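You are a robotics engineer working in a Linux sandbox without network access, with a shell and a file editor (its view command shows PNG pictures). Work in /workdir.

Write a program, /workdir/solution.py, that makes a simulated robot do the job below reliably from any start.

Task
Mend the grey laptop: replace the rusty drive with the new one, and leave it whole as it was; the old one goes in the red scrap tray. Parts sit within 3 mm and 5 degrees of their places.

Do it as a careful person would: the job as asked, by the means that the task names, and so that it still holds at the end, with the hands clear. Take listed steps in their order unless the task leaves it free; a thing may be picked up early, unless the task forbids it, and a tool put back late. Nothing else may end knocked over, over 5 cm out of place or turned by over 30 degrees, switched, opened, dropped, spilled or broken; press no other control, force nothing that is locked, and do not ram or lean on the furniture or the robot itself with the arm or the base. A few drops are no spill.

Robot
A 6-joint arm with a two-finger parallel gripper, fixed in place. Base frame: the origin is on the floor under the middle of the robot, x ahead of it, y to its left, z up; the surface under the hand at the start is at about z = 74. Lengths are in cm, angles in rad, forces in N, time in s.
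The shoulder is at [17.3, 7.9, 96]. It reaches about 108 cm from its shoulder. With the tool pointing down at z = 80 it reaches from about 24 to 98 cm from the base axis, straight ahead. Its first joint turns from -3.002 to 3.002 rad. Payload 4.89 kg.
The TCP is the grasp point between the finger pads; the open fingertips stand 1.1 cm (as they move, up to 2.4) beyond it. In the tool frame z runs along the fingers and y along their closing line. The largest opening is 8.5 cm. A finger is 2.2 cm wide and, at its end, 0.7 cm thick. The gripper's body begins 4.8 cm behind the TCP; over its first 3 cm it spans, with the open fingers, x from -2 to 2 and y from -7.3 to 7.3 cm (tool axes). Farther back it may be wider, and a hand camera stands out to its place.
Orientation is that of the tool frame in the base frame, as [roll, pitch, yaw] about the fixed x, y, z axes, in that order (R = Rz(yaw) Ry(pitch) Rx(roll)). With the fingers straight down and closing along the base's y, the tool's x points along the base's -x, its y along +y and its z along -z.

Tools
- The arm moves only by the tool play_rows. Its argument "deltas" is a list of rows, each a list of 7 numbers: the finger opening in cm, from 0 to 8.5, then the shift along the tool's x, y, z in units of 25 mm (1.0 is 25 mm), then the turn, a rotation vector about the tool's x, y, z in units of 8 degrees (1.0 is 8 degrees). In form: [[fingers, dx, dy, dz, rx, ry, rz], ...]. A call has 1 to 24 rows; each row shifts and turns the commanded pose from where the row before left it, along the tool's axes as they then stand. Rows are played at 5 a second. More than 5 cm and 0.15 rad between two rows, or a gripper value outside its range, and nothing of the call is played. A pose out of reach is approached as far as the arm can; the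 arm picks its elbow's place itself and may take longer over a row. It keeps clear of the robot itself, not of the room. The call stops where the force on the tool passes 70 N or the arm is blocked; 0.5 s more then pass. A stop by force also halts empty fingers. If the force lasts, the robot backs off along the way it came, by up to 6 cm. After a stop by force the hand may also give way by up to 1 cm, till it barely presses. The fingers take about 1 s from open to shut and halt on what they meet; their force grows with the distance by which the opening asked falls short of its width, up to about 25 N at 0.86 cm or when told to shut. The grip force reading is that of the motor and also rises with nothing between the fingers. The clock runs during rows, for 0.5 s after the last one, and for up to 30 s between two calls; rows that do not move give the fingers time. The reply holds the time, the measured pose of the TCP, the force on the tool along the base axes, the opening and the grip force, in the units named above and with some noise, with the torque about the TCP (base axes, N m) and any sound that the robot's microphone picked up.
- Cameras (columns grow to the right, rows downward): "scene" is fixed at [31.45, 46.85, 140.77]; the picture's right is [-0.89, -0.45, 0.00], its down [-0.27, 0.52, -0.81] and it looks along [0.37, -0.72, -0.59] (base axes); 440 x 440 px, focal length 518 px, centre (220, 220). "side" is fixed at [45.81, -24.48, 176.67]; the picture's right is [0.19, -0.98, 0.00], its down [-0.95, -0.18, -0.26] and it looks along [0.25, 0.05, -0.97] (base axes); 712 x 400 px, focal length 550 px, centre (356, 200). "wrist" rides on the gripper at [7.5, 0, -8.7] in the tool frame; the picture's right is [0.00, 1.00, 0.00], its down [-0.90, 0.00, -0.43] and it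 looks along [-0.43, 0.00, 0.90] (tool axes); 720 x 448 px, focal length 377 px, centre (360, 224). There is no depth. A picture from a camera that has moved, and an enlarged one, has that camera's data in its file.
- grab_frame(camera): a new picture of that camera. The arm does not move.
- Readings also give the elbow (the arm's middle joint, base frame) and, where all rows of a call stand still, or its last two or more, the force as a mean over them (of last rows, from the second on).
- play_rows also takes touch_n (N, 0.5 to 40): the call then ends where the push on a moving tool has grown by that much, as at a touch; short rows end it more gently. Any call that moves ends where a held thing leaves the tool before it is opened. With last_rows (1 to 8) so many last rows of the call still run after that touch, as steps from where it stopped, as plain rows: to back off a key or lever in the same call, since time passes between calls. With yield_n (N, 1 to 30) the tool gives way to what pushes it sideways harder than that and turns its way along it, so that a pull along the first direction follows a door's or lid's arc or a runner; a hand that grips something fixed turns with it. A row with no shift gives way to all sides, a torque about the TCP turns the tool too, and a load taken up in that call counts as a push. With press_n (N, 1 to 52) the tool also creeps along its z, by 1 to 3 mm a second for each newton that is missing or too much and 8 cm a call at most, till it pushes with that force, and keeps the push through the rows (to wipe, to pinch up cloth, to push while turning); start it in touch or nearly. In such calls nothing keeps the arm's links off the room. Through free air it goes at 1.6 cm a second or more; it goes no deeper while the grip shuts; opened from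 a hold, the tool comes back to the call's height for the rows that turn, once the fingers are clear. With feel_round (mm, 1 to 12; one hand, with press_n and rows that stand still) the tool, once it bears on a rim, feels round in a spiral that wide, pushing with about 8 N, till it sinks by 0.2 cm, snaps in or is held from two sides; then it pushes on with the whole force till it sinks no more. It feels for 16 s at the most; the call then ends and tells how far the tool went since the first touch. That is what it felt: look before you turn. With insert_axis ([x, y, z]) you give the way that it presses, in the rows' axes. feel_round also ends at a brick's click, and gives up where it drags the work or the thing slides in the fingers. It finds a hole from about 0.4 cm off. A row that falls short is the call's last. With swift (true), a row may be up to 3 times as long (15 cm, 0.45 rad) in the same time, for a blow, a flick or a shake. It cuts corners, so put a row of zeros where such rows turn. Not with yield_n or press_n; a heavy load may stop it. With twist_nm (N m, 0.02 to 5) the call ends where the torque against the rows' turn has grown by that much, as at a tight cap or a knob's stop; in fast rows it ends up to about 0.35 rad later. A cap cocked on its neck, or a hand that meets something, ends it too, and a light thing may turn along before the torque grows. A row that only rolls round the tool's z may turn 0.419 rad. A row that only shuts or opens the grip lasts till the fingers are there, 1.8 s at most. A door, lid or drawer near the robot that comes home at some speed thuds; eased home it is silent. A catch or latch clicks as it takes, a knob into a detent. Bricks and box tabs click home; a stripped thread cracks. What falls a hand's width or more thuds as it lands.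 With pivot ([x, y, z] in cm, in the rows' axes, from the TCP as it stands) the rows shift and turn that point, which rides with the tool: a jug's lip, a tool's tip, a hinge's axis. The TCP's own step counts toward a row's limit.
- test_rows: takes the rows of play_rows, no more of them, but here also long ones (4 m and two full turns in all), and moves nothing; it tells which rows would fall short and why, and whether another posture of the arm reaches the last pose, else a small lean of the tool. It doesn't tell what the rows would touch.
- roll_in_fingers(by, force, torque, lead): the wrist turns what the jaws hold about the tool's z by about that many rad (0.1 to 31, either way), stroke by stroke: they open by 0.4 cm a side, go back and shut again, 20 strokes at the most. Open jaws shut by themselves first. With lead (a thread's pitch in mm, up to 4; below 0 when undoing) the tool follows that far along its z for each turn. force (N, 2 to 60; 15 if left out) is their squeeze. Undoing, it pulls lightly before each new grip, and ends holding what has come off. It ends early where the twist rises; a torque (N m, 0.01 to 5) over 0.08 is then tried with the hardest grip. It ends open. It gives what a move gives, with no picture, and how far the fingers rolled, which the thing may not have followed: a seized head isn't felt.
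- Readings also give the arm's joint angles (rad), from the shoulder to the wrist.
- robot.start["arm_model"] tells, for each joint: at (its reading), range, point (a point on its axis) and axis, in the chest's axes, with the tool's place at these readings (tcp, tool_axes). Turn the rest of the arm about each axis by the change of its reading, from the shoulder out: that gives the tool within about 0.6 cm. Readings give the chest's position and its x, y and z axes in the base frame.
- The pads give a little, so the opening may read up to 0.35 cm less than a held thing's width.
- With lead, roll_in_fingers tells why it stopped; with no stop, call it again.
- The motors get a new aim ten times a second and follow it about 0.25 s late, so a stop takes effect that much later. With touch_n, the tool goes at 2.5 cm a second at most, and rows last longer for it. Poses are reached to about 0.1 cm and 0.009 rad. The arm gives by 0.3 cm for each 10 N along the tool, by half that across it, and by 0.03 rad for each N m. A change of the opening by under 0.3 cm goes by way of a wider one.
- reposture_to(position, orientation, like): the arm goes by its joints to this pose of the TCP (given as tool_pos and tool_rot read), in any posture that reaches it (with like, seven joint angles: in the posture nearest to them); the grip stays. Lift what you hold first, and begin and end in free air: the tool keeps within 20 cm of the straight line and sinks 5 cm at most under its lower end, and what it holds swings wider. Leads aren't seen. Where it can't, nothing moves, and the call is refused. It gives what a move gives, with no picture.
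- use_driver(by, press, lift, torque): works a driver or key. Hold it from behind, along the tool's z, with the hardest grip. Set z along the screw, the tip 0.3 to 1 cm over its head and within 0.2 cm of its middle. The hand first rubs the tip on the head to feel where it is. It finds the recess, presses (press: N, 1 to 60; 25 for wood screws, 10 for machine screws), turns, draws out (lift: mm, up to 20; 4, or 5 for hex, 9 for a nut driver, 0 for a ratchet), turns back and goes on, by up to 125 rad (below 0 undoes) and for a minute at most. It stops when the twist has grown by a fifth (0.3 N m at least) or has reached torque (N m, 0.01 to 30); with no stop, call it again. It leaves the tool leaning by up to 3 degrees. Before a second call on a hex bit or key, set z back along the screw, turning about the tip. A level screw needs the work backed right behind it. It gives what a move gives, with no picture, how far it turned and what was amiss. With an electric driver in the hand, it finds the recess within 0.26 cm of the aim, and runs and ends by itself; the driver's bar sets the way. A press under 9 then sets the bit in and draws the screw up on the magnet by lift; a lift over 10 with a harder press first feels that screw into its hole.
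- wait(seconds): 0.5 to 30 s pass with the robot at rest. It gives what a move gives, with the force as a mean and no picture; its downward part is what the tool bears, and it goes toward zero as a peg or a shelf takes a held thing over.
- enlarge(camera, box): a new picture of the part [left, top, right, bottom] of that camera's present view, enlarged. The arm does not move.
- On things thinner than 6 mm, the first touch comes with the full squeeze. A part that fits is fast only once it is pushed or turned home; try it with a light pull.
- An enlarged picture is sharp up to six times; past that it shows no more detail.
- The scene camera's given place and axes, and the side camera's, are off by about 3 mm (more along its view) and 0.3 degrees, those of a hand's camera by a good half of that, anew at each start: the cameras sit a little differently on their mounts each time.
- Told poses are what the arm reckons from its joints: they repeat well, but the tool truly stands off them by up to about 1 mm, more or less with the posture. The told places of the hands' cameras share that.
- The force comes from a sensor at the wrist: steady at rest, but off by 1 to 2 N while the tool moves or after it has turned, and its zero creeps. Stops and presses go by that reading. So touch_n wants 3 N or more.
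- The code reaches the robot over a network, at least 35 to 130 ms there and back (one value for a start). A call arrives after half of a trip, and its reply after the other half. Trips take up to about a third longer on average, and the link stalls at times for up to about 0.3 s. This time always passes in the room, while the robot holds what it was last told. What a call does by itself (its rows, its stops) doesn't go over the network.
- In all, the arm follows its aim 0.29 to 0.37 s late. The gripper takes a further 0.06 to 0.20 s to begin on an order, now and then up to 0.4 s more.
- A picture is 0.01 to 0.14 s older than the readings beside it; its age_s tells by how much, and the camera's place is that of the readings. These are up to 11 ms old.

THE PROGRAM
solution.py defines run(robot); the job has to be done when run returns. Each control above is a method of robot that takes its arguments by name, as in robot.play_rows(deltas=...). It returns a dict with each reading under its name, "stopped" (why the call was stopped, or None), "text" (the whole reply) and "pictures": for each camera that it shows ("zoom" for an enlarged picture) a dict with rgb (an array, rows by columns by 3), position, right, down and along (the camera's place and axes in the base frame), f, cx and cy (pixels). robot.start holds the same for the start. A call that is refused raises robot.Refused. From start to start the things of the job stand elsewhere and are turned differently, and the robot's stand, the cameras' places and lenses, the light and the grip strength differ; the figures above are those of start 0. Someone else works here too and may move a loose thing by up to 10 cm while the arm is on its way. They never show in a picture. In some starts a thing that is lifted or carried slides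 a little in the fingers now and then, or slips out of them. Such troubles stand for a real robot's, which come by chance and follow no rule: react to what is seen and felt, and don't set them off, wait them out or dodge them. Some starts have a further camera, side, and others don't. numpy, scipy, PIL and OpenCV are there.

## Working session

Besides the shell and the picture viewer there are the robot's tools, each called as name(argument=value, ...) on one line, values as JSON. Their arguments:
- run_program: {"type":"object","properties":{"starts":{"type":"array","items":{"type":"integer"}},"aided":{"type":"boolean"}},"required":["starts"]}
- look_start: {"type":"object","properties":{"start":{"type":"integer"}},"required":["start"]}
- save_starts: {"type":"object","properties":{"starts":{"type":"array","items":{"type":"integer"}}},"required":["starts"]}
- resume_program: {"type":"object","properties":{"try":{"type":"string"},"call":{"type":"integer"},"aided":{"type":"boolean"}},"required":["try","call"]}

Start 0 reads:
time: 0.0
tool_pos: [43.67, -30.45, 107.03]
tool_rot: [-3.139, 0.002, -3.142]
force: [0.0, 0.0, 0.0]
torque: [0.0, 0.0, 0.0]
finger_gap: 8.52
finger_force: 0.1
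joint angles: [-0.96, -0.049, 0.0, 1.805, 1.759, 1.571, -0.96]
elbow: [5.41, 2.12, 138.49]
chest position: [0.0, -0.01, 95.99]
chest axes: [[1.0, 0.0, 0.0], [0.0, 1.0, 0.0], [0.0, 0.0, 1.0]]
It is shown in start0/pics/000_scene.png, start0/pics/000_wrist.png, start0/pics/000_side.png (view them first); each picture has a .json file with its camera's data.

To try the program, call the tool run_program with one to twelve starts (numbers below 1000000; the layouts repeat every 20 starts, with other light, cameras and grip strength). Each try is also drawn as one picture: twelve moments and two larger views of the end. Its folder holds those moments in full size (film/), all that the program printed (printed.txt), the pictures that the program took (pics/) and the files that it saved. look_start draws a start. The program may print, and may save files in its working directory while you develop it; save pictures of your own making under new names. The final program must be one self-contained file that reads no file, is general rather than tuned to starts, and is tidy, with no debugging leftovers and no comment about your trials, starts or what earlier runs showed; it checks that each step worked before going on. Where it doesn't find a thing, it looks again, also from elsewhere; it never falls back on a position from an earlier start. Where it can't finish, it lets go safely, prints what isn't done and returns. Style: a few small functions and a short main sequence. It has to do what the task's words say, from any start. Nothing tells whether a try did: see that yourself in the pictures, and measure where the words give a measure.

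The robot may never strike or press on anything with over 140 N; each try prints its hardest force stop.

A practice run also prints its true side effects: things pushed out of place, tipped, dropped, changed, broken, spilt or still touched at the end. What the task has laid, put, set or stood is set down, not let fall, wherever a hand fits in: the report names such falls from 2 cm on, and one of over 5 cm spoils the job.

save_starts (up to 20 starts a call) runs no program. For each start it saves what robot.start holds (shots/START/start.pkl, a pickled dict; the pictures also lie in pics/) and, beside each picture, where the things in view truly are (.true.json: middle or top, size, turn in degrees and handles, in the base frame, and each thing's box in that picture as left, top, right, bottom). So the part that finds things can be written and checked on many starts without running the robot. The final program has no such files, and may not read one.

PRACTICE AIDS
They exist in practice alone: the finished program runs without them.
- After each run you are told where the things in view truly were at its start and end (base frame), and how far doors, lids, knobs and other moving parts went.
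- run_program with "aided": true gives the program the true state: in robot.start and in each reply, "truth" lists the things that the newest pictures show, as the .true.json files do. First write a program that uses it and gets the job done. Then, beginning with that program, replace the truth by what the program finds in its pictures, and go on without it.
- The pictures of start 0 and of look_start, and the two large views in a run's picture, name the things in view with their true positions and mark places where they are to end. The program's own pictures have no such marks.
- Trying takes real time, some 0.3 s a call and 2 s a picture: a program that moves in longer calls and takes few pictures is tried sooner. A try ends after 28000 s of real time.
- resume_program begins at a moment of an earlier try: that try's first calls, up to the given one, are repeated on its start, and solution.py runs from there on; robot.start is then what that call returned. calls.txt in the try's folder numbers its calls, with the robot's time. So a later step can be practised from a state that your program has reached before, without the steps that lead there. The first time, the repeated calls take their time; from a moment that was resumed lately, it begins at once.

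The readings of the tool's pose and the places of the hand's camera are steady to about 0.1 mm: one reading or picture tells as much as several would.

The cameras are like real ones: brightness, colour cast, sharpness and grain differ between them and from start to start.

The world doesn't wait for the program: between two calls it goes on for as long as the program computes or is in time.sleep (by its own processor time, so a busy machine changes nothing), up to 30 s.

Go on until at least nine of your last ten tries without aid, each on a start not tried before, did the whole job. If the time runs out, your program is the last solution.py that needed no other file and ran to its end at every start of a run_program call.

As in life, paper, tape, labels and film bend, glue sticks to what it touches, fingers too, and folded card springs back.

```bash
cd /workdir; ls -laR . | head -50; cat start0/pics/*.json; nproc; python3 -V
```

```text
.:
total 16
drwxr-xr-x  4 agent agent 4096 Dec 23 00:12 .
drwxr-xr-x 22 root  root  4096 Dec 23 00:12 ..
drwxr-xr-x  2 agent agent 4096 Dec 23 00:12 pics
drwxr-xr-x  3 agent agent 4096 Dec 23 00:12 start0

./pics:
total 8
drwxr-xr-x 2 agent agent 4096 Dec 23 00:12 .
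drwxr-xr-x 4 agent agent 4096 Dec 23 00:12 ..

./start0:
total 12
drwxr-xr-x 3 agent agent 4096 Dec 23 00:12 .
drwxr-xr-x 4 agent agent 4096 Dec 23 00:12 ..
drwxr-xr-x 2 agent agent 4096 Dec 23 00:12 pics

./start0/pics:
total 1024
drwxr-xr-x 2 agent agent   4096 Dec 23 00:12 .
drwxr-xr-x 3 agent agent   4096 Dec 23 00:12 ..
-rw-r--r-- 1 agent agent    197 Jan  1  1970 000_scene.json
-rw-r--r-- 1 agent agent 336853 Jan  1  1970 000_scene.png
-rw-r--r-- 1 agent agent    196 Jan  1  1970 000_side.json
-rw-r--r-- 1 agent agent 333385 Jan  1  1970 000_side.png
-rw-r--r-- 1 agent agent    193 Jan  1  1970 000_wrist.json
-rw-r--r-- 1 agent agent 349696 Jan  1  1970 000_wrist.png
{"position": [31.45, 46.85, 140.77], "right": [-0.8911, -0.4539, 0.0], "down": [-0.2665, 0.5232, -0.8095], "along": [0.3674, -0.7213, -0.5872], "f": 518.3, "cx": 220.0, "cy": 220.0, "age_s": 0.112}{"position": [45.81, -24.48, 176.67], "right": [0.191, -0.9816, 0.0], "down": [-0.9486, -0.1846, -0.2572], "along": [0.2525, 0.0491, -0.9664], "f": 549.5, "cx": 356.0, "cy": 200.0, "age_s": 0.108}{"position": [36.06, -30.45, 115.77], "right": [0.0005, 1.0, -0.0036], "down": [0.902, 0.0011, 0.4317], "along": [0.4317, -0.0034, -0.902], "f": 377.3, "cx": 360.0, "cy": 224.0, "age_s": 0.107}2
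Python 3.13.15
```

View /workdir/start0/pics/000_scene.png

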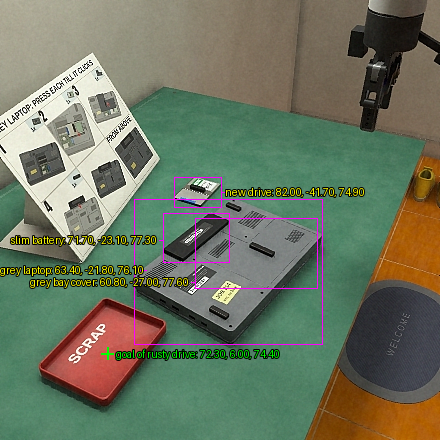

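View /workdir/start0/pics/000_wrist.png

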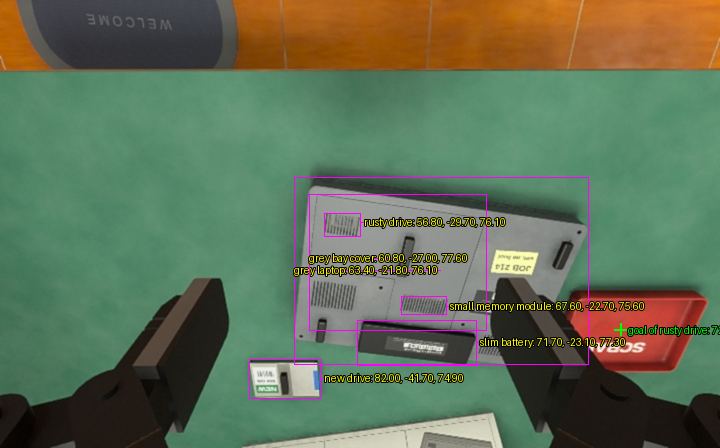

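View /workdir/start0/pics/000_side.png

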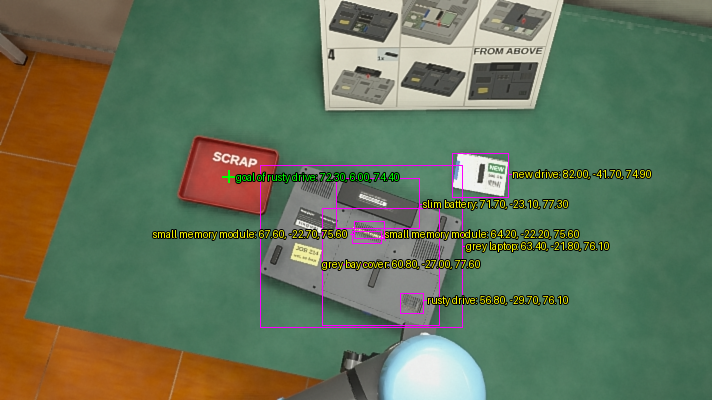

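save_starts(starts=[0,1,2,3,4,5,6,7,8,9,10,11,12,13,14,15,16,17,18,19])

```text
shots/0: start.pkl, pics/000_scene.true.json, pics/000_wrist.true.json, pics/000_side.true.json
shots/1: start.pkl, pics/000_scene.true.json, pics/000_wrist.true.json, pics/000_side.true.json
shots/2: start.pkl, pics/000_scene.true.json, pics/000_wrist.true.json, pics/000_side.true.json
shots/3: start.pkl, pics/000_scene.true.json, pics/000_wrist.true.json, pics/000_side.true.json
shots/4: start.pkl, pics/000_scene.true.json, pics/000_wrist.true.json, pics/000_side.true.json
shots/5: start.pkl, pics/000_scene.true.json, pics/000_wrist.true.json, pics/000_side.true.json
shots/6: start.pkl, pics/000_scene.true.json, pics/000_wrist.true.json, pics/000_side.true.json
shots/7: start.pkl, pics/000_scene.true.json, pics/000_wrist.true.json, pics/000_side.true.json
shots/8: start.pkl, pics/000_scene.true.json, pics/000_wrist.true.json, pics/000_side.true.json
shots/9: start.pkl, pics/000_scene.true.json, pics/000_wrist.true.json, pics/000_side.true.json
shots/10: start.pkl, pics/000_scene.true.json, pics/000_wrist.true.json, pics/000_side.true.json
shots/11: start.pkl, pics/000_scene.true.json, pics/000_wrist.true.json, pics/000_side.true.json
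shots/12: start.pkl, pics/000_scene.true.json, pics/000_wrist.true.json, pics/000_side.true.json
shots/13: start.pkl, pics/000_scene.true.json, pics/000_wrist.true.json, pics/000_side.true.json
shots/14: start.pkl, pics/000_scene.true.json, pics/000_wrist.true.json, pics/000_side.true.json
shots/15: start.pkl, pics/000_scene.true.json, pics/000_wrist.true.json, pics/000_side.true.json
shots/16: start.pkl, pics/000_scene.true.json, pics/000_wrist.true.json, pics/000_side.true.json
shots/17: start.pkl, pics/000_scene.true.json, pics/000_wrist.true.json, pics/000_side.true.json
shots/18: start.pkl, pics/000_scene.true.json, pics/000_wrist.true.json, pics/000_side.true.json
shots/19: start.pkl, pics/000_scene.true.json, pics/000_wrist.true.json, pics/000_side.true.json
```

```bash
cd /workdir; ls -R shots | head -40; cat shots/0/pics/*.true.json
```

```text
shots:
0
1
10
11
12
13
14
15
16
17
18
19
2
3
4
5
6
7
8
9

shots/0:
pics
start.pkl

shots/0/pics:
000_scene.json
000_scene.png
000_scene.true.json
000_side.json
000_side.png
000_side.true.json
000_wrist.json
000_wrist.png
000_wrist.true.json

shots/1:
pics
start.pkl
{"time_s": 0.0, "things": [{"name": "grey laptop", "centre": [63.4, -21.8, 76.1], "size": [32.0, 22.2, 4.2], "yaw": -99.0, "tilt": 0, "foot_top_z": [74.0, 78.2], "box": [134, 199, 322, 344]}, {"name": "new drive", "centre": [82.0, -41.7, 74.9], "size": [10.0, 7.2, 1.8], "yaw": -90.0, "tilt": 0, "foot_top_z": [74.0, 75.7], "box": [174, 177, 221, 207]}, {"name": "grey bay cover", "centre": [60.8, -27.0, 77.6], "size": [19.0, 16.5, 1.1], "yaw": -99.0, "tilt": 0, "foot_top_z": [77.1, 78.2], "box": [195, 218, 317, 288]}, {"name": "slim battery", "centre": [71.7, -23.1, 77.3], "size": [14.8, 4.9, 2.1], "yaw": -99.0, "tilt": 0, "foot_top_z": [76.2, 78.3], "box": [163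, 213, 229, 262]}, {"name": "rusty drive", "centre": [56.8, -29.7, 76.1], "size": [10.0, 7.2, 1.8], "yaw": -99.0, "tilt": 0, "foot_top_z": [75.2, 77.0]}, {"name": "scrap", "top": [72.3, 6.0, 74.4], "size": [16.4, 12.4], "yaw": -90.0}, {"name": "small memory module", "centre": [64.2, -22.2, 75.6], "size": [6.8, 3.0, 0.3], "yaw": -99.0, "tilt": 0, "foot_top_z": [75.4, 75.7]}, {"name": "small memory module", "centre": [67.6, -22.7, 75.6], "size": [6.8, 3.0, 0.3], "yaw": -99.0, "tilt": 0, "foot_top_z": [75.4, 75.7]}]}{"time_s": 0.0, "things": [{"name": "grey laptop", "centre": [63.4, -21.8, 76.1], "size": [32.0, 22.2, 4.2], "yaw": -99.0, "tilt": 0, "foot_top_z": [74.0, 78.2], "box": [260, 165, 462, 327]}, {"name": "new drive", "centre": [82.0, -41.7, 74.9], "size": [10.0, 7.2, 1.8], "yaw": -90.0, "tilt": 0, "foot_top_z": [74.0, 75.7], "box": [452, 153, 508, 197]}, {"name": "grey bay cover", "centre": [60.8, -27.0, 77.6], "size": [19.0, 16.5, 1.1], "yaw": -99.0, "tilt": 0, "foot_top_z": [77.1, 78.2], "box": [322, 208, 439, 325]}, {"name": "slim battery", "centre": [71.7, -23.1, 77.3], "size": [14.8, 4.9, 2.1], "yaw": -99.0, "tilt": 0, "foot_top_z": [76.2, 78.3], "box": [336, 178, 419, 228]}, {"name": "rusty drive", "centre": [56.8, -29.7, 76.1], "size": [10.0, 7.2, 1.8], "yaw": -99.0, "tilt": 0, "foot_top_z": [75.2, 77.0], "box": [400, 293, 423, 313]}, {"name": "scrap", "top": [72.3, 6.0, 74.4], "size": [16.4, 12.4], "yaw": -90.0}, {"name": "small memory module", "centre": [64.2, -22.2, 75.6], "size": [6.8, 3.0, 0.3], "yaw": -99.0, "tilt": 0, "foot_top_z": [75.4, 75.7], "box": [352, 231, 381, 243]}, {"name": "small memory module", "centre": [67.6, -22.7, 75.6], "size": [6.8, 3.0, 0.3], "yaw": -99.0, "tilt": 0, "foot_top_z": [75.4, 75.7], "box": [354, 221, 384, 238]}]}{"time_s":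 0.0, "things": [{"name": "grey laptop", "centre": [63.4, -21.8, 76.1], "size": [32.0, 22.2, 4.2], "yaw": -99.0, "tilt": 0, "foot_top_z": [74.0, 78.2], "box": [294, 177, 588, 364]}, {"name": "new drive", "centre": [82.0, -41.7, 74.9], "size": [10.0, 7.2, 1.8], "yaw": -90.0, "tilt": 0, "foot_top_z": [74.0, 75.7], "box": [249, 359, 320, 398]}, {"name": "grey bay cover", "centre": [60.8, -27.0, 77.6], "size": [19.0, 16.5, 1.1], "yaw": -99.0, "tilt": 0, "foot_top_z": [77.1, 78.2], "box": [309, 194, 486, 330]}, {"name": "slim battery", "centre": [71.7, -23.1, 77.3], "size": [14.8, 4.9, 2.1], "yaw": -99.0, "tilt": 0, "foot_top_z": [76.2, 78.3], "box": [357, 320, 476, 365]}, {"name": "rusty drive", "centre": [56.8, -29.7, 76.1], "size": [10.0, 7.2, 1.8], "yaw": -99.0, "tilt": 0, "foot_top_z": [75.2, 77.0], "box": [324, 213, 360, 236]}, {"name": "scrap", "top": [72.3, 6.0, 74.4], "size": [16.4, 12.4], "yaw": -90.0}, {"name": "small memory module", "centre": [64.2, -22.2, 75.6], "size": [6.8, 3.0, 0.3], "yaw": -99.0, "tilt": 0, "foot_top_z": [75.4, 75.7]}, {"name": "small memory module", "centre": [67.6, -22.7, 75.6], "size": [6.8, 3.0, 0.3], "yaw": -99.0, "tilt": 0, "foot_top_z": [75.4, 75.7], "box": [401, 296, 446, 314]}]}
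```

```bash
cd /workdir; mkdir -p dev; cat > dev/a.py <<'E'
import pickle, json, numpy as np, glob
from PIL import Image
for cam in ['scene','wrist','side']:
    ims=[Image.open(f'shots/{s}/pics/000_{cam}.png').convert('RGB') for s in range(20)]
    print(cam,[i.size for i in ims])
    w=max(i.size[0] for i in ims);h=max(i.size[1] for i in ims)
    n=4 if cam=='scene' else 3
    per=12
    for k in range(0,20,per):
        sub=ims[k:k+per]
        M=Image.new('RGB',(w*n,h*((len(sub)+n-1)//n)))
        for j,i in enumerate(sub): M.paste(i,((j%n)*w,(j//n)*h))
        M.save(f'dev/m_{cam}_{k}.png')
for s in range(20):
    d=pickle.load(open(f'shots/{s}/start.pkl','rb'))
    if s==0:
        for k,v in d.items():
            if k!='pictures': print(k,':',v)
    print('--',s,d['tool_pos'],d['tool_rot'],d.get('chest position'), d['pictures']['wrist']['f'])
    seen=set()
    for f in glob.glob(f'shots/{s}/pics/*.true.json'):
        for t in json.load(open(f))['things']:
            key=(t['name'],str(t.get('centre',t.get('top'))))
            if key in seen: continue
            seen.add(key)
            print('   ',t['name'],t.get('centre',t.get('top')),t['size'],t['yaw'])
E
python3 dev/a.py
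```

```text
scene [(440, 440), (440, 440), (440, 440), (440, 440), (440, 440), (440, 440), (440, 440), (440, 440), (440, 440), (440, 440), (440, 440), (440, 440), (440, 440), (440, 440), (440, 440), (440, 440), (440, 440), (440, 440), (440, 440), (440, 440)]
wrist [(720, 448), (720, 448), (720, 448), (720, 448), (720, 448), (720, 448), (720, 448), (720, 448), (720, 448), (720, 448), (720, 448), (720, 448), (720, 448), (720, 448), (720, 448), (720, 448), (720, 448), (720, 448), (720, 448), (720, 448)]
side [(712, 400), (712, 400), (712, 400), (712, 400), (712, 400), (712, 400), (712, 400), (712, 400), (712, 400), (712, 400), (712, 400), (712, 400), (712, 400), (712, 400), (712, 400), (712, 400), (712, 400), (712, 400), (712, 400), (712, 400)]
stopped : None
text : time: 0.0
tool_pos: [43.67, -30.45, 107.03]
tool_rot: [-3.139, 0.002, -3.142]
force: [0.0, 0.0, 0.0]
torque: [0.0, 0.0, 0.0]
finger_gap: 8.52
finger_force: 0.1
joint angles: [-0.96, -0.049, 0.0, 1.805, 1.759, 1.571, -0.96]
elbow: [5.41, 2.12, 138.49]
chest position: [0.0, -0.01, 95.99]
chest axes: [[1.0, 0.0, 0.0], [0.0, 1.0, 0.0], [0.0, 0.0, 1.0]]
time : 0.0
tool_pos : [43.67, -30.45, 107.03]
tool_rot : [-3.139, 0.002, -3.142]
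force : [0.0, 0.0, 0.0]
torque : [0.0, 0.0, 0.0]
finger_gap : 8.52
finger_force : 0.1
joint angles : [-0.96, -0.049, 0.0, 1.805, 1.759, 1.571, -0.96]
elbow : [5.41, 2.12, 138.49]
chest position : [0.0, -0.01, 95.99]
chest axes : [[1.0, 0.0, 0.0], [0.0, 1.0, 0.0], [0.0, 0.0, 1.0]]
arm_model : {'at': [-0.95993, -0.048, 0.0, 1.80415, 1.75877, 1.57027, -0.96028], 'range': [[-2.96706, 2.96706], [-1.65806, 1.95477], [0.0, 0.0], [0.03491, 2.86234], [-1.15192, 4.76475], [-2.96706, 2.96706], [-3.05433, 3.05433]], 'point': [[6.0, 0.0, 0.0], [17.3, 7.92, 0.0], [17.3, 7.92, 0.0], [5.4, 2.07, 42.45], [27.5, -29.49, 35.23], [37.91, -22.2, 35.23], [43.66, -30.41, 25.25]], 'axis': [[0.0, 0.0, 1.0], [0.8191, 0.5736, 0.0], [0.0, 0.0, 0.0], [0.8191, 0.5736, 0.0], [-0.8191, -0.5736, 0.0], [-0.5736, 0.8191, -0.0027], [0.0019, -0.002, -1.0]], 'slides': [False, False, False, False, False, False, False], 'tcp': [43.69, -30.44, 11.05], 'tool_axes': [[-1.0, -0.0004, -0.0019], [-0.0004, 1.0, -0.002], [0.0019, -0.002, -1.0]]}
-- 0 [43.67, -30.45, 107.03] [-3.139, 0.002, -3.142] [0.0, -0.01, 95.99] 377.3
    grey laptop [63.4, -21.8, 76.1] [32.0, 22.2, 4.2] -99.0
    new drive [82.0, -41.7, 74.9] [10.0, 7.2, 1.8] -90.0
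    grey bay cover [60.8, -27.0, 77.6] [19.0, 16.5, 1.1] -99.0
    slim battery [71.7, -23.1, 77.3] [14.8, 4.9, 2.1] -99.0
    rusty drive [56.8, -29.7, 76.1] [10.0, 7.2, 1.8] -99.0
    scrap [72.3, 6.0, 74.4] [16.4, 12.4] -90.0
    small memory module [64.2, -22.2, 75.6] [6.8, 3.0, 0.3] -99.0
    small memory module [67.6, -22.7, 75.6] [6.8, 3.0, 0.3] -99.0
-- 1 [52.36, 19.95, 102.32] [-3.141, 0.0, -3.141] [0.0, -0.01, 96.01] 377.3
    grey laptop [62.9, -22.1, 76.1] [32.0, 22.2, 4.2] -93.0
    new drive [58.2, -51.1, 74.9] [10.0, 7.2, 1.8] 121.0
    grey bay cover [60.8, -27.6, 77.6] [19.0, 16.5, 1.1] -93.0
    slim battery [71.3, -22.5, 77.3] [14.8, 4.9, 2.1] -93.0
    rusty drive [57.1, -30.7, 76.1] [10.0, 7.2, 1.8] -93.0
    scrap [62.3, 11.0, 74.4] [16.4, 12.4] -90.0
    red scrap tray [62.3, 11.0, 75.1] [17.0, 13.0, 2.2] -90.0
-- 2 [33.57, -42.48, 104.81] [3.142, 0.0, -3.14] [0.01, 0.0, 95.99] 377.3
    grey laptop [63.1, -16.0, 76.1] [32.0, 22.2, 4.2] -93.0
    new drive [58.6, -42.9, 74.9] [10.0, 7.2, 1.8] -71.0
    grey bay cover [61.0, -21.4, 77.6] [19.0, 16.5, 1.1] -93.0
    slim battery [71.5, -16.5, 77.3] [14.8, 4.9, 2.1] -93.0
    rusty drive [57.3, -24.5, 76.1] [10.0, 7.2, 1.8] -93.0
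    scrap [72.3, 16.0, 74.4] [16.4, 12.4] -90.0
-- 3 [52.78, -32.38, 107.84] [3.142, 0.0, -3.141] [0.01, -0.0, 96.01] 377.3
    grey laptop [87.3, -24.1, 76.1] [32.0, 22.2, 4.2] -102.0
    new drive [60.0, -40.9, 74.9] [10.0, 7.2, 1.8] 59.0
    grey bay cover [84.3, -29.1, 77.6] [19.0, 16.5, 1.1] -102.0
    slim battery [95.5, -25.8, 77.3] [14.8, 4.9, 2.1] -102.0
    rusty drive [80.2, -31.6, 76.1] [10.0, 7.2, 1.8] -102.0
    scrap [82.3, 6.0, 74.4] [16.4, 12.4] -90.0
-- 4 [42.78, -27.54, 109.46] [3.141, 0.001, 3.141] [0.01, 0.01, 96.01] 377.3
    grey laptop [58.4, -22.3, 76.1] [32.0, 22.2, 4.2] -99.0
    new drive [74.8, -53.2, 74.9] [10.0, 7.2, 1.8] 62.0
    grey bay cover [55.8, -27.5, 77.6] [19.0, 16.5, 1.1] -99.0
    slim battery [66.7, -23.6, 77.3] [14.8, 4.9, 2.1] -99.0
    rusty drive [51.8, -30.2, 76.1] [10.0, 7.2, 1.8] -99.0
    scrap [67.3, 6.0, 74.4] [16.4, 12.4] -90.0
    small memory module [62.6, -23.2, 75.6] [6.8, 3.0, 0.3] -99.0
-- 5 [37.91, -26.75, 98.59] [-3.141, -0.002, -3.141] [-0.0, 0.01, 96.0] 377.3
    grey laptop [65.5, -12.0, 76.1] [32.0, 22.2, 4.2] -92.0
    new drive [53.9, -38.1, 74.9] [10.0, 7.2, 1.8] 102.0
    grey bay cover [63.4, -17.5, 77.6] [19.0, 16.5, 1.1] -92.0
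    slim battery [73.9, -12.4, 77.3] [14.8, 4.9, 2.1] -92.0
    rusty drive [59.8, -20.6, 76.1] [10.0, 7.2, 1.8] -92.0
    scrap [67.3, 16.0, 74.4] [16.4, 12.4] -90.0
    small memory module [69.7, -12.5, 75.6] [6.8, 3.0, 0.3] -92.0
-- 6 [39.09, -35.13, 99.13] [3.142, -0.002, -3.141] [0.01, 0.0, 95.99] 377.3
    grey laptop [66.1, -31.9, 76.1] [32.0, 22.2, 4.2] -109.0
    new drive [88.1, -31.7, 74.9] [10.0, 7.2, 1.8] -92.0
    grey bay cover [62.6, -36.5, 77.6] [19.0, 16.5, 1.1] -109.0
    slim battery [74.0, -34.6, 77.3] [14.8, 4.9, 2.1] -109.0
    rusty drive [58.2, -38.5, 76.1] [10.0, 7.2, 1.8] -109.0
    scrap [77.3, 1.0, 74.4] [16.4, 12.4] -90.0
    small memory module [70.0, -33.5, 75.6] [6.8, 3.0, 0.3] -109.0
-- 7 [51.9, -22.68, 107.49] [-3.14, 0.0, -3.141] [0.01, -0.0, 95.99] 377.3
    grey laptop [64.5, -8.4, 76.1] [32.0, 22.2, 4.2] -88.0
    new drive [61.9, -33.6, 74.9] [10.0, 7.2, 1.8] 143.0
    grey bay cover [62.9, -13.9, 77.6] [19.0, 16.5, 1.1] -88.0
    slim battery [72.9, -8.0, 77.3] [14.8, 4.9, 2.1] -88.0
    rusty drive [59.5, -17.4, 76.1] [10.0, 7.2, 1.8] -88.0
    scrap [62.3, 21.0, 74.4] [16.4, 12.4] -90.0
    small memory module [68.8, -8.4, 75.6] [6.8, 3.0, 0.3] -88.0
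-- 8 [56.34, 0.61, 101.76] [3.141, 0.0, 3.14] [-0.0, 0.0, 96.0] 377.3
    grey laptop [57.3, -19.6, 76.1] [32.0, 22.2, 4.2] -112.0
    new drive [54.0, -46.9, 74.9] [10.0, 7.2, 1.8] 101.0
    grey bay cover [53.6, -24.0, 77.6] [19.0, 16.5, 1.1] -112.0
    slim battery [65.1, -22.7, 77.3] [14.8, 4.9, 2.1] -112.0
    rusty drive [49.1, -25.7, 76.1] [10.0, 7.2, 1.8] -112.0
    scrap [67.3, 11.0, 74.4] [16.4, 12.4] -90.0
    red scrap tray [67.3, 11.0, 75.1] [17.0, 13.0, 2.2] -90.0
    small memory module [61.2, -21.4, 75.6] [6.8, 3.0, 0.3] -112.0
-- 9 [50.79, 31.21, 101.35] [-3.141, 0.0, -3.142] [0.01, -0.02, 96.0] 377.3
    grey laptop [70.8, -12.2, 76.1] [32.0, 22.2, 4.2] -106.0
    new drive [64.0, -40.0, 74.9] [10.0, 7.2, 1.8] -171.0
    grey bay cover [67.5, -17.0, 77.6] [19.0, 16.5, 1.1] -106.0
    slim battery [78.8, -14.6, 77.3] [14.8, 4.9, 2.1] -106.0
    rusty drive [63.2, -19.1, 76.1] [10.0, 7.2, 1.8] -106.0
    scrap [72.3, 16.0, 74.4] [16.4, 12.4] -90.0
    red scrap tray [72.3, 16.0, 75.1] [17.0, 13.0, 2.2] -90.0
-- 10 [28.61, -38.28, 106.51] [3.141, 0.0, -3.141] [0.01, -0.0, 96.0] 377.3
    grey laptop [76.8, -10.2, 76.1] [32.0, 22.2, 4.2] -96.0
    new drive [70.7, -41.8, 74.9] [10.0, 7.2, 1.8] -90.0
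    grey bay cover [74.3, -15.5, 77.6] [19.0, 16.5, 1.1] -96.0
    slim battery [85.1, -11.2, 77.3] [14.8, 4.9, 2.1] -96.0
    rusty drive [70.4, -18.4, 76.1] [10.0, 7.2, 1.8] -96.0
    scrap [77.3, 21.0, 74.4] [16.4, 12.4] -90.0
-- 11 [29.48, -36.01, 107.78] [3.142, 0.0, -3.141] [0.01, 0.02, 96.03] 377.3
    grey laptop [70.0, -12.7, 76.1] [32.0, 22.2, 4.2] -79.0
    new drive [63.6, -43.6, 74.9] [10.0, 7.2, 1.8] 81.0
    grey bay cover [69.2, -18.4, 77.6] [19.0, 16.5, 1.1] -79.0
    slim battery [78.2, -11.1, 77.3] [14.8, 4.9, 2.1] -79.0
    rusty drive [66.4, -22.3, 76.1] [10.0, 7.2, 1.8] -79.0
    scrap [77.3, 16.0, 74.4] [16.4, 12.4] -90.0
-- 12 [60.43, 0.75, 98.59] [-3.141, 0.0, 3.141] [0.01, -0.01, 95.99] 377.3
    grey laptop [80.8, -11.7, 76.1] [32.0, 22.2, 4.2] -86.0
    new drive [69.2, -41.4, 74.9] [10.0, 7.2, 1.8] 117.0
    grey bay cover [79.4, -17.3, 77.6] [19.0, 16.5, 1.1] -86.0
    slim battery [89.2, -11.1, 77.3] [14.8, 4.9, 2.1] -86.0
    rusty drive [76.1, -20.8, 76.1] [10.0, 7.2, 1.8] -86.0
    scrap [77.3, 16.0, 74.4] [16.4, 12.4] -90.0
    red scrap tray [77.3, 16.0, 75.1] [17.0, 13.0, 2.2] -90.0
    small memory module [85.1, -11.6, 75.6] [6.8, 3.0, 0.3] -86.0
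-- 13 [50.37, -15.93, 104.23] [3.142, -0.002, -3.141] [-0.0, -0.0, 96.01] 377.3
    grey laptop [71.2, -23.2, 76.1] [32.0, 22.2, 4.2] -101.0
    new drive [69.3, -53.7, 74.9] [10.0, 7.2, 1.8] 145.0
    grey bay cover [68.4, -28.3, 77.6] [19.0, 16.5, 1.1] -101.0
    slim battery [79.4, -24.7, 77.3] [14.8, 4.9, 2.1] -101.0
    rusty drive [64.3, -30.8, 76.1] [10.0, 7.2, 1.8] -101.0
    scrap [72.3, 6.0, 74.4] [16.4, 12.4] -90.0
    small memory module [75.3, -24.2, 75.6] [6.8, 3.0, 0.3] -101.0
    red scrap tray [72.3, 6.0, 75.1] [17.0, 13.0, 2.2] -90.0
-- 14 [57.35, 14.56, 105.6] [-3.141, 0.0, 3.14] [0.01, 0.0, 96.0] 377.3
    grey laptop [72.1, -18.1, 76.1] [32.0, 22.2, 4.2] -99.0
    new drive [69.6, -43.6, 74.9] [10.0, 7.2, 1.8] 154.0
    grey bay cover [69.4, -23.3, 77.6] [19.0, 16.5, 1.1] -99.0
    slim battery [80.4, -19.4, 77.3] [14.8, 4.9, 2.1] -99.0
    rusty drive [65.4, -26.0, 76.1] [10.0, 7.2, 1.8] -99.0
    scrap [77.3, 11.0, 74.4] [16.4, 12.4] -90.0
    red scrap tray [77.3, 11.0, 75.1] [17.0, 13.0, 2.2] -90.0
-- 15 [29.61, -55.25, 105.69] [3.141, 0.0, -3.141] [0.01, 0.0, 96.0] 377.3
    grey laptop [66.9, -26.7, 76.1] [32.0, 22.2, 4.2] -91.0
    new drive [69.4, -56.6, 74.9] [10.0, 7.2, 1.8] 147.0
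    grey bay cover [65.0, -32.2, 77.6] [19.0, 16.5, 1.1] -91.0
    slim battery [75.3, -26.9, 77.3] [14.8, 4.9, 2.1] -91.0
    rusty drive [61.4, -35.4, 76.1] [10.0, 7.2, 1.8] -91.0
    scrap [67.3, 6.0, 74.4] [16.4, 12.4] -90.0
-- 16 [39.62, -25.7, 102.12] [3.142, 0.0, -3.141] [-0.0, -0.01, 96.01] 377.3
    grey laptop [84.2, -18.5, 76.1] [32.0, 22.2, 4.2] -86.0
    new drive [85.6, -51.6, 74.9] [10.0, 7.2, 1.8] -124.0
    grey bay cover [82.8, -24.1, 77.6] [19.0, 16.5, 1.1] -86.0
    slim battery [92.6, -17.9, 77.3] [14.8, 4.9, 2.1] -86.0
    rusty drive [79.6, -27.7, 76.1] [10.0, 7.2, 1.8] -86.0
    scrap [77.3, 11.0, 74.4] [16.4, 12.4] -90.0
-- 17 [30.54, -38.03, 105.28] [3.142, 0.0, -3.141] [0.02, 0.0, 96.01] 377.3
    grey laptop [83.2, -24.3, 76.1] [32.0, 22.2, 4.2] -82.0
    new drive [73.4, -50.7, 74.9] [10.0, 7.2, 1.8] 51.0
    grey bay cover [82.1, -30.0, 77.6] [19.0, 16.5, 1.1] -82.0
    slim battery [91.5, -23.1, 77.3] [14.8, 4.9, 2.1] -82.0
    rusty drive [79.1, -33.7, 76.1] [10.0, 7.2, 1.8] -82.0
    scrap [77.3, 6.0, 74.4] [16.4, 12.4] -90.0
-- 18 [54.43, 13.64, 101.25] [3.142, 0.0, 3.141] [0.0, 0.01, 96.01] 377.3
    grey laptop [64.5, -32.9, 76.1] [32.0, 22.2, 4.2] -85.0
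    new drive [66.1, -63.6, 74.9] [10.0, 7.2, 1.8] -169.0
    grey bay cover [63.2, -38.5, 77.6] [19.0, 16.5, 1.1] -85.0
    slim battery [72.9, -32.2, 77.3] [14.8, 4.9, 2.1] -85.0
    rusty drive [59.9, -42.1, 76.1] [10.0, 7.2, 1.8] -85.0
    scrap [67.3, 1.0, 74.4] [16.4, 12.4] -90.0
    red scrap tray [67.3, 1.0, 75.1] [17.0, 13.0, 2.2] -90.0
-- 19 [29.4, -40.58, 100.31] [-3.14, 0.0, 3.141] [0.0, -0.01, 96.0] 377.3
    grey laptop [71.4, -14.0, 76.1] [32.0, 22.2, 4.2] -88.0
    new drive [66.5, -42.0, 74.9] [10.0, 7.2, 1.8] -155.0
    grey bay cover [69.7, -19.5, 77.6] [19.0, 16.5, 1.1] -88.0
    slim battery [79.8, -13.7, 77.3] [14.8, 4.9, 2.1] -88.0
    rusty drive [66.3, -22.9, 76.1] [10.0, 7.2, 1.8] -88.0
    scrap [72.3, 16.0, 74.4] [16.4, 12.4] -90.0
```

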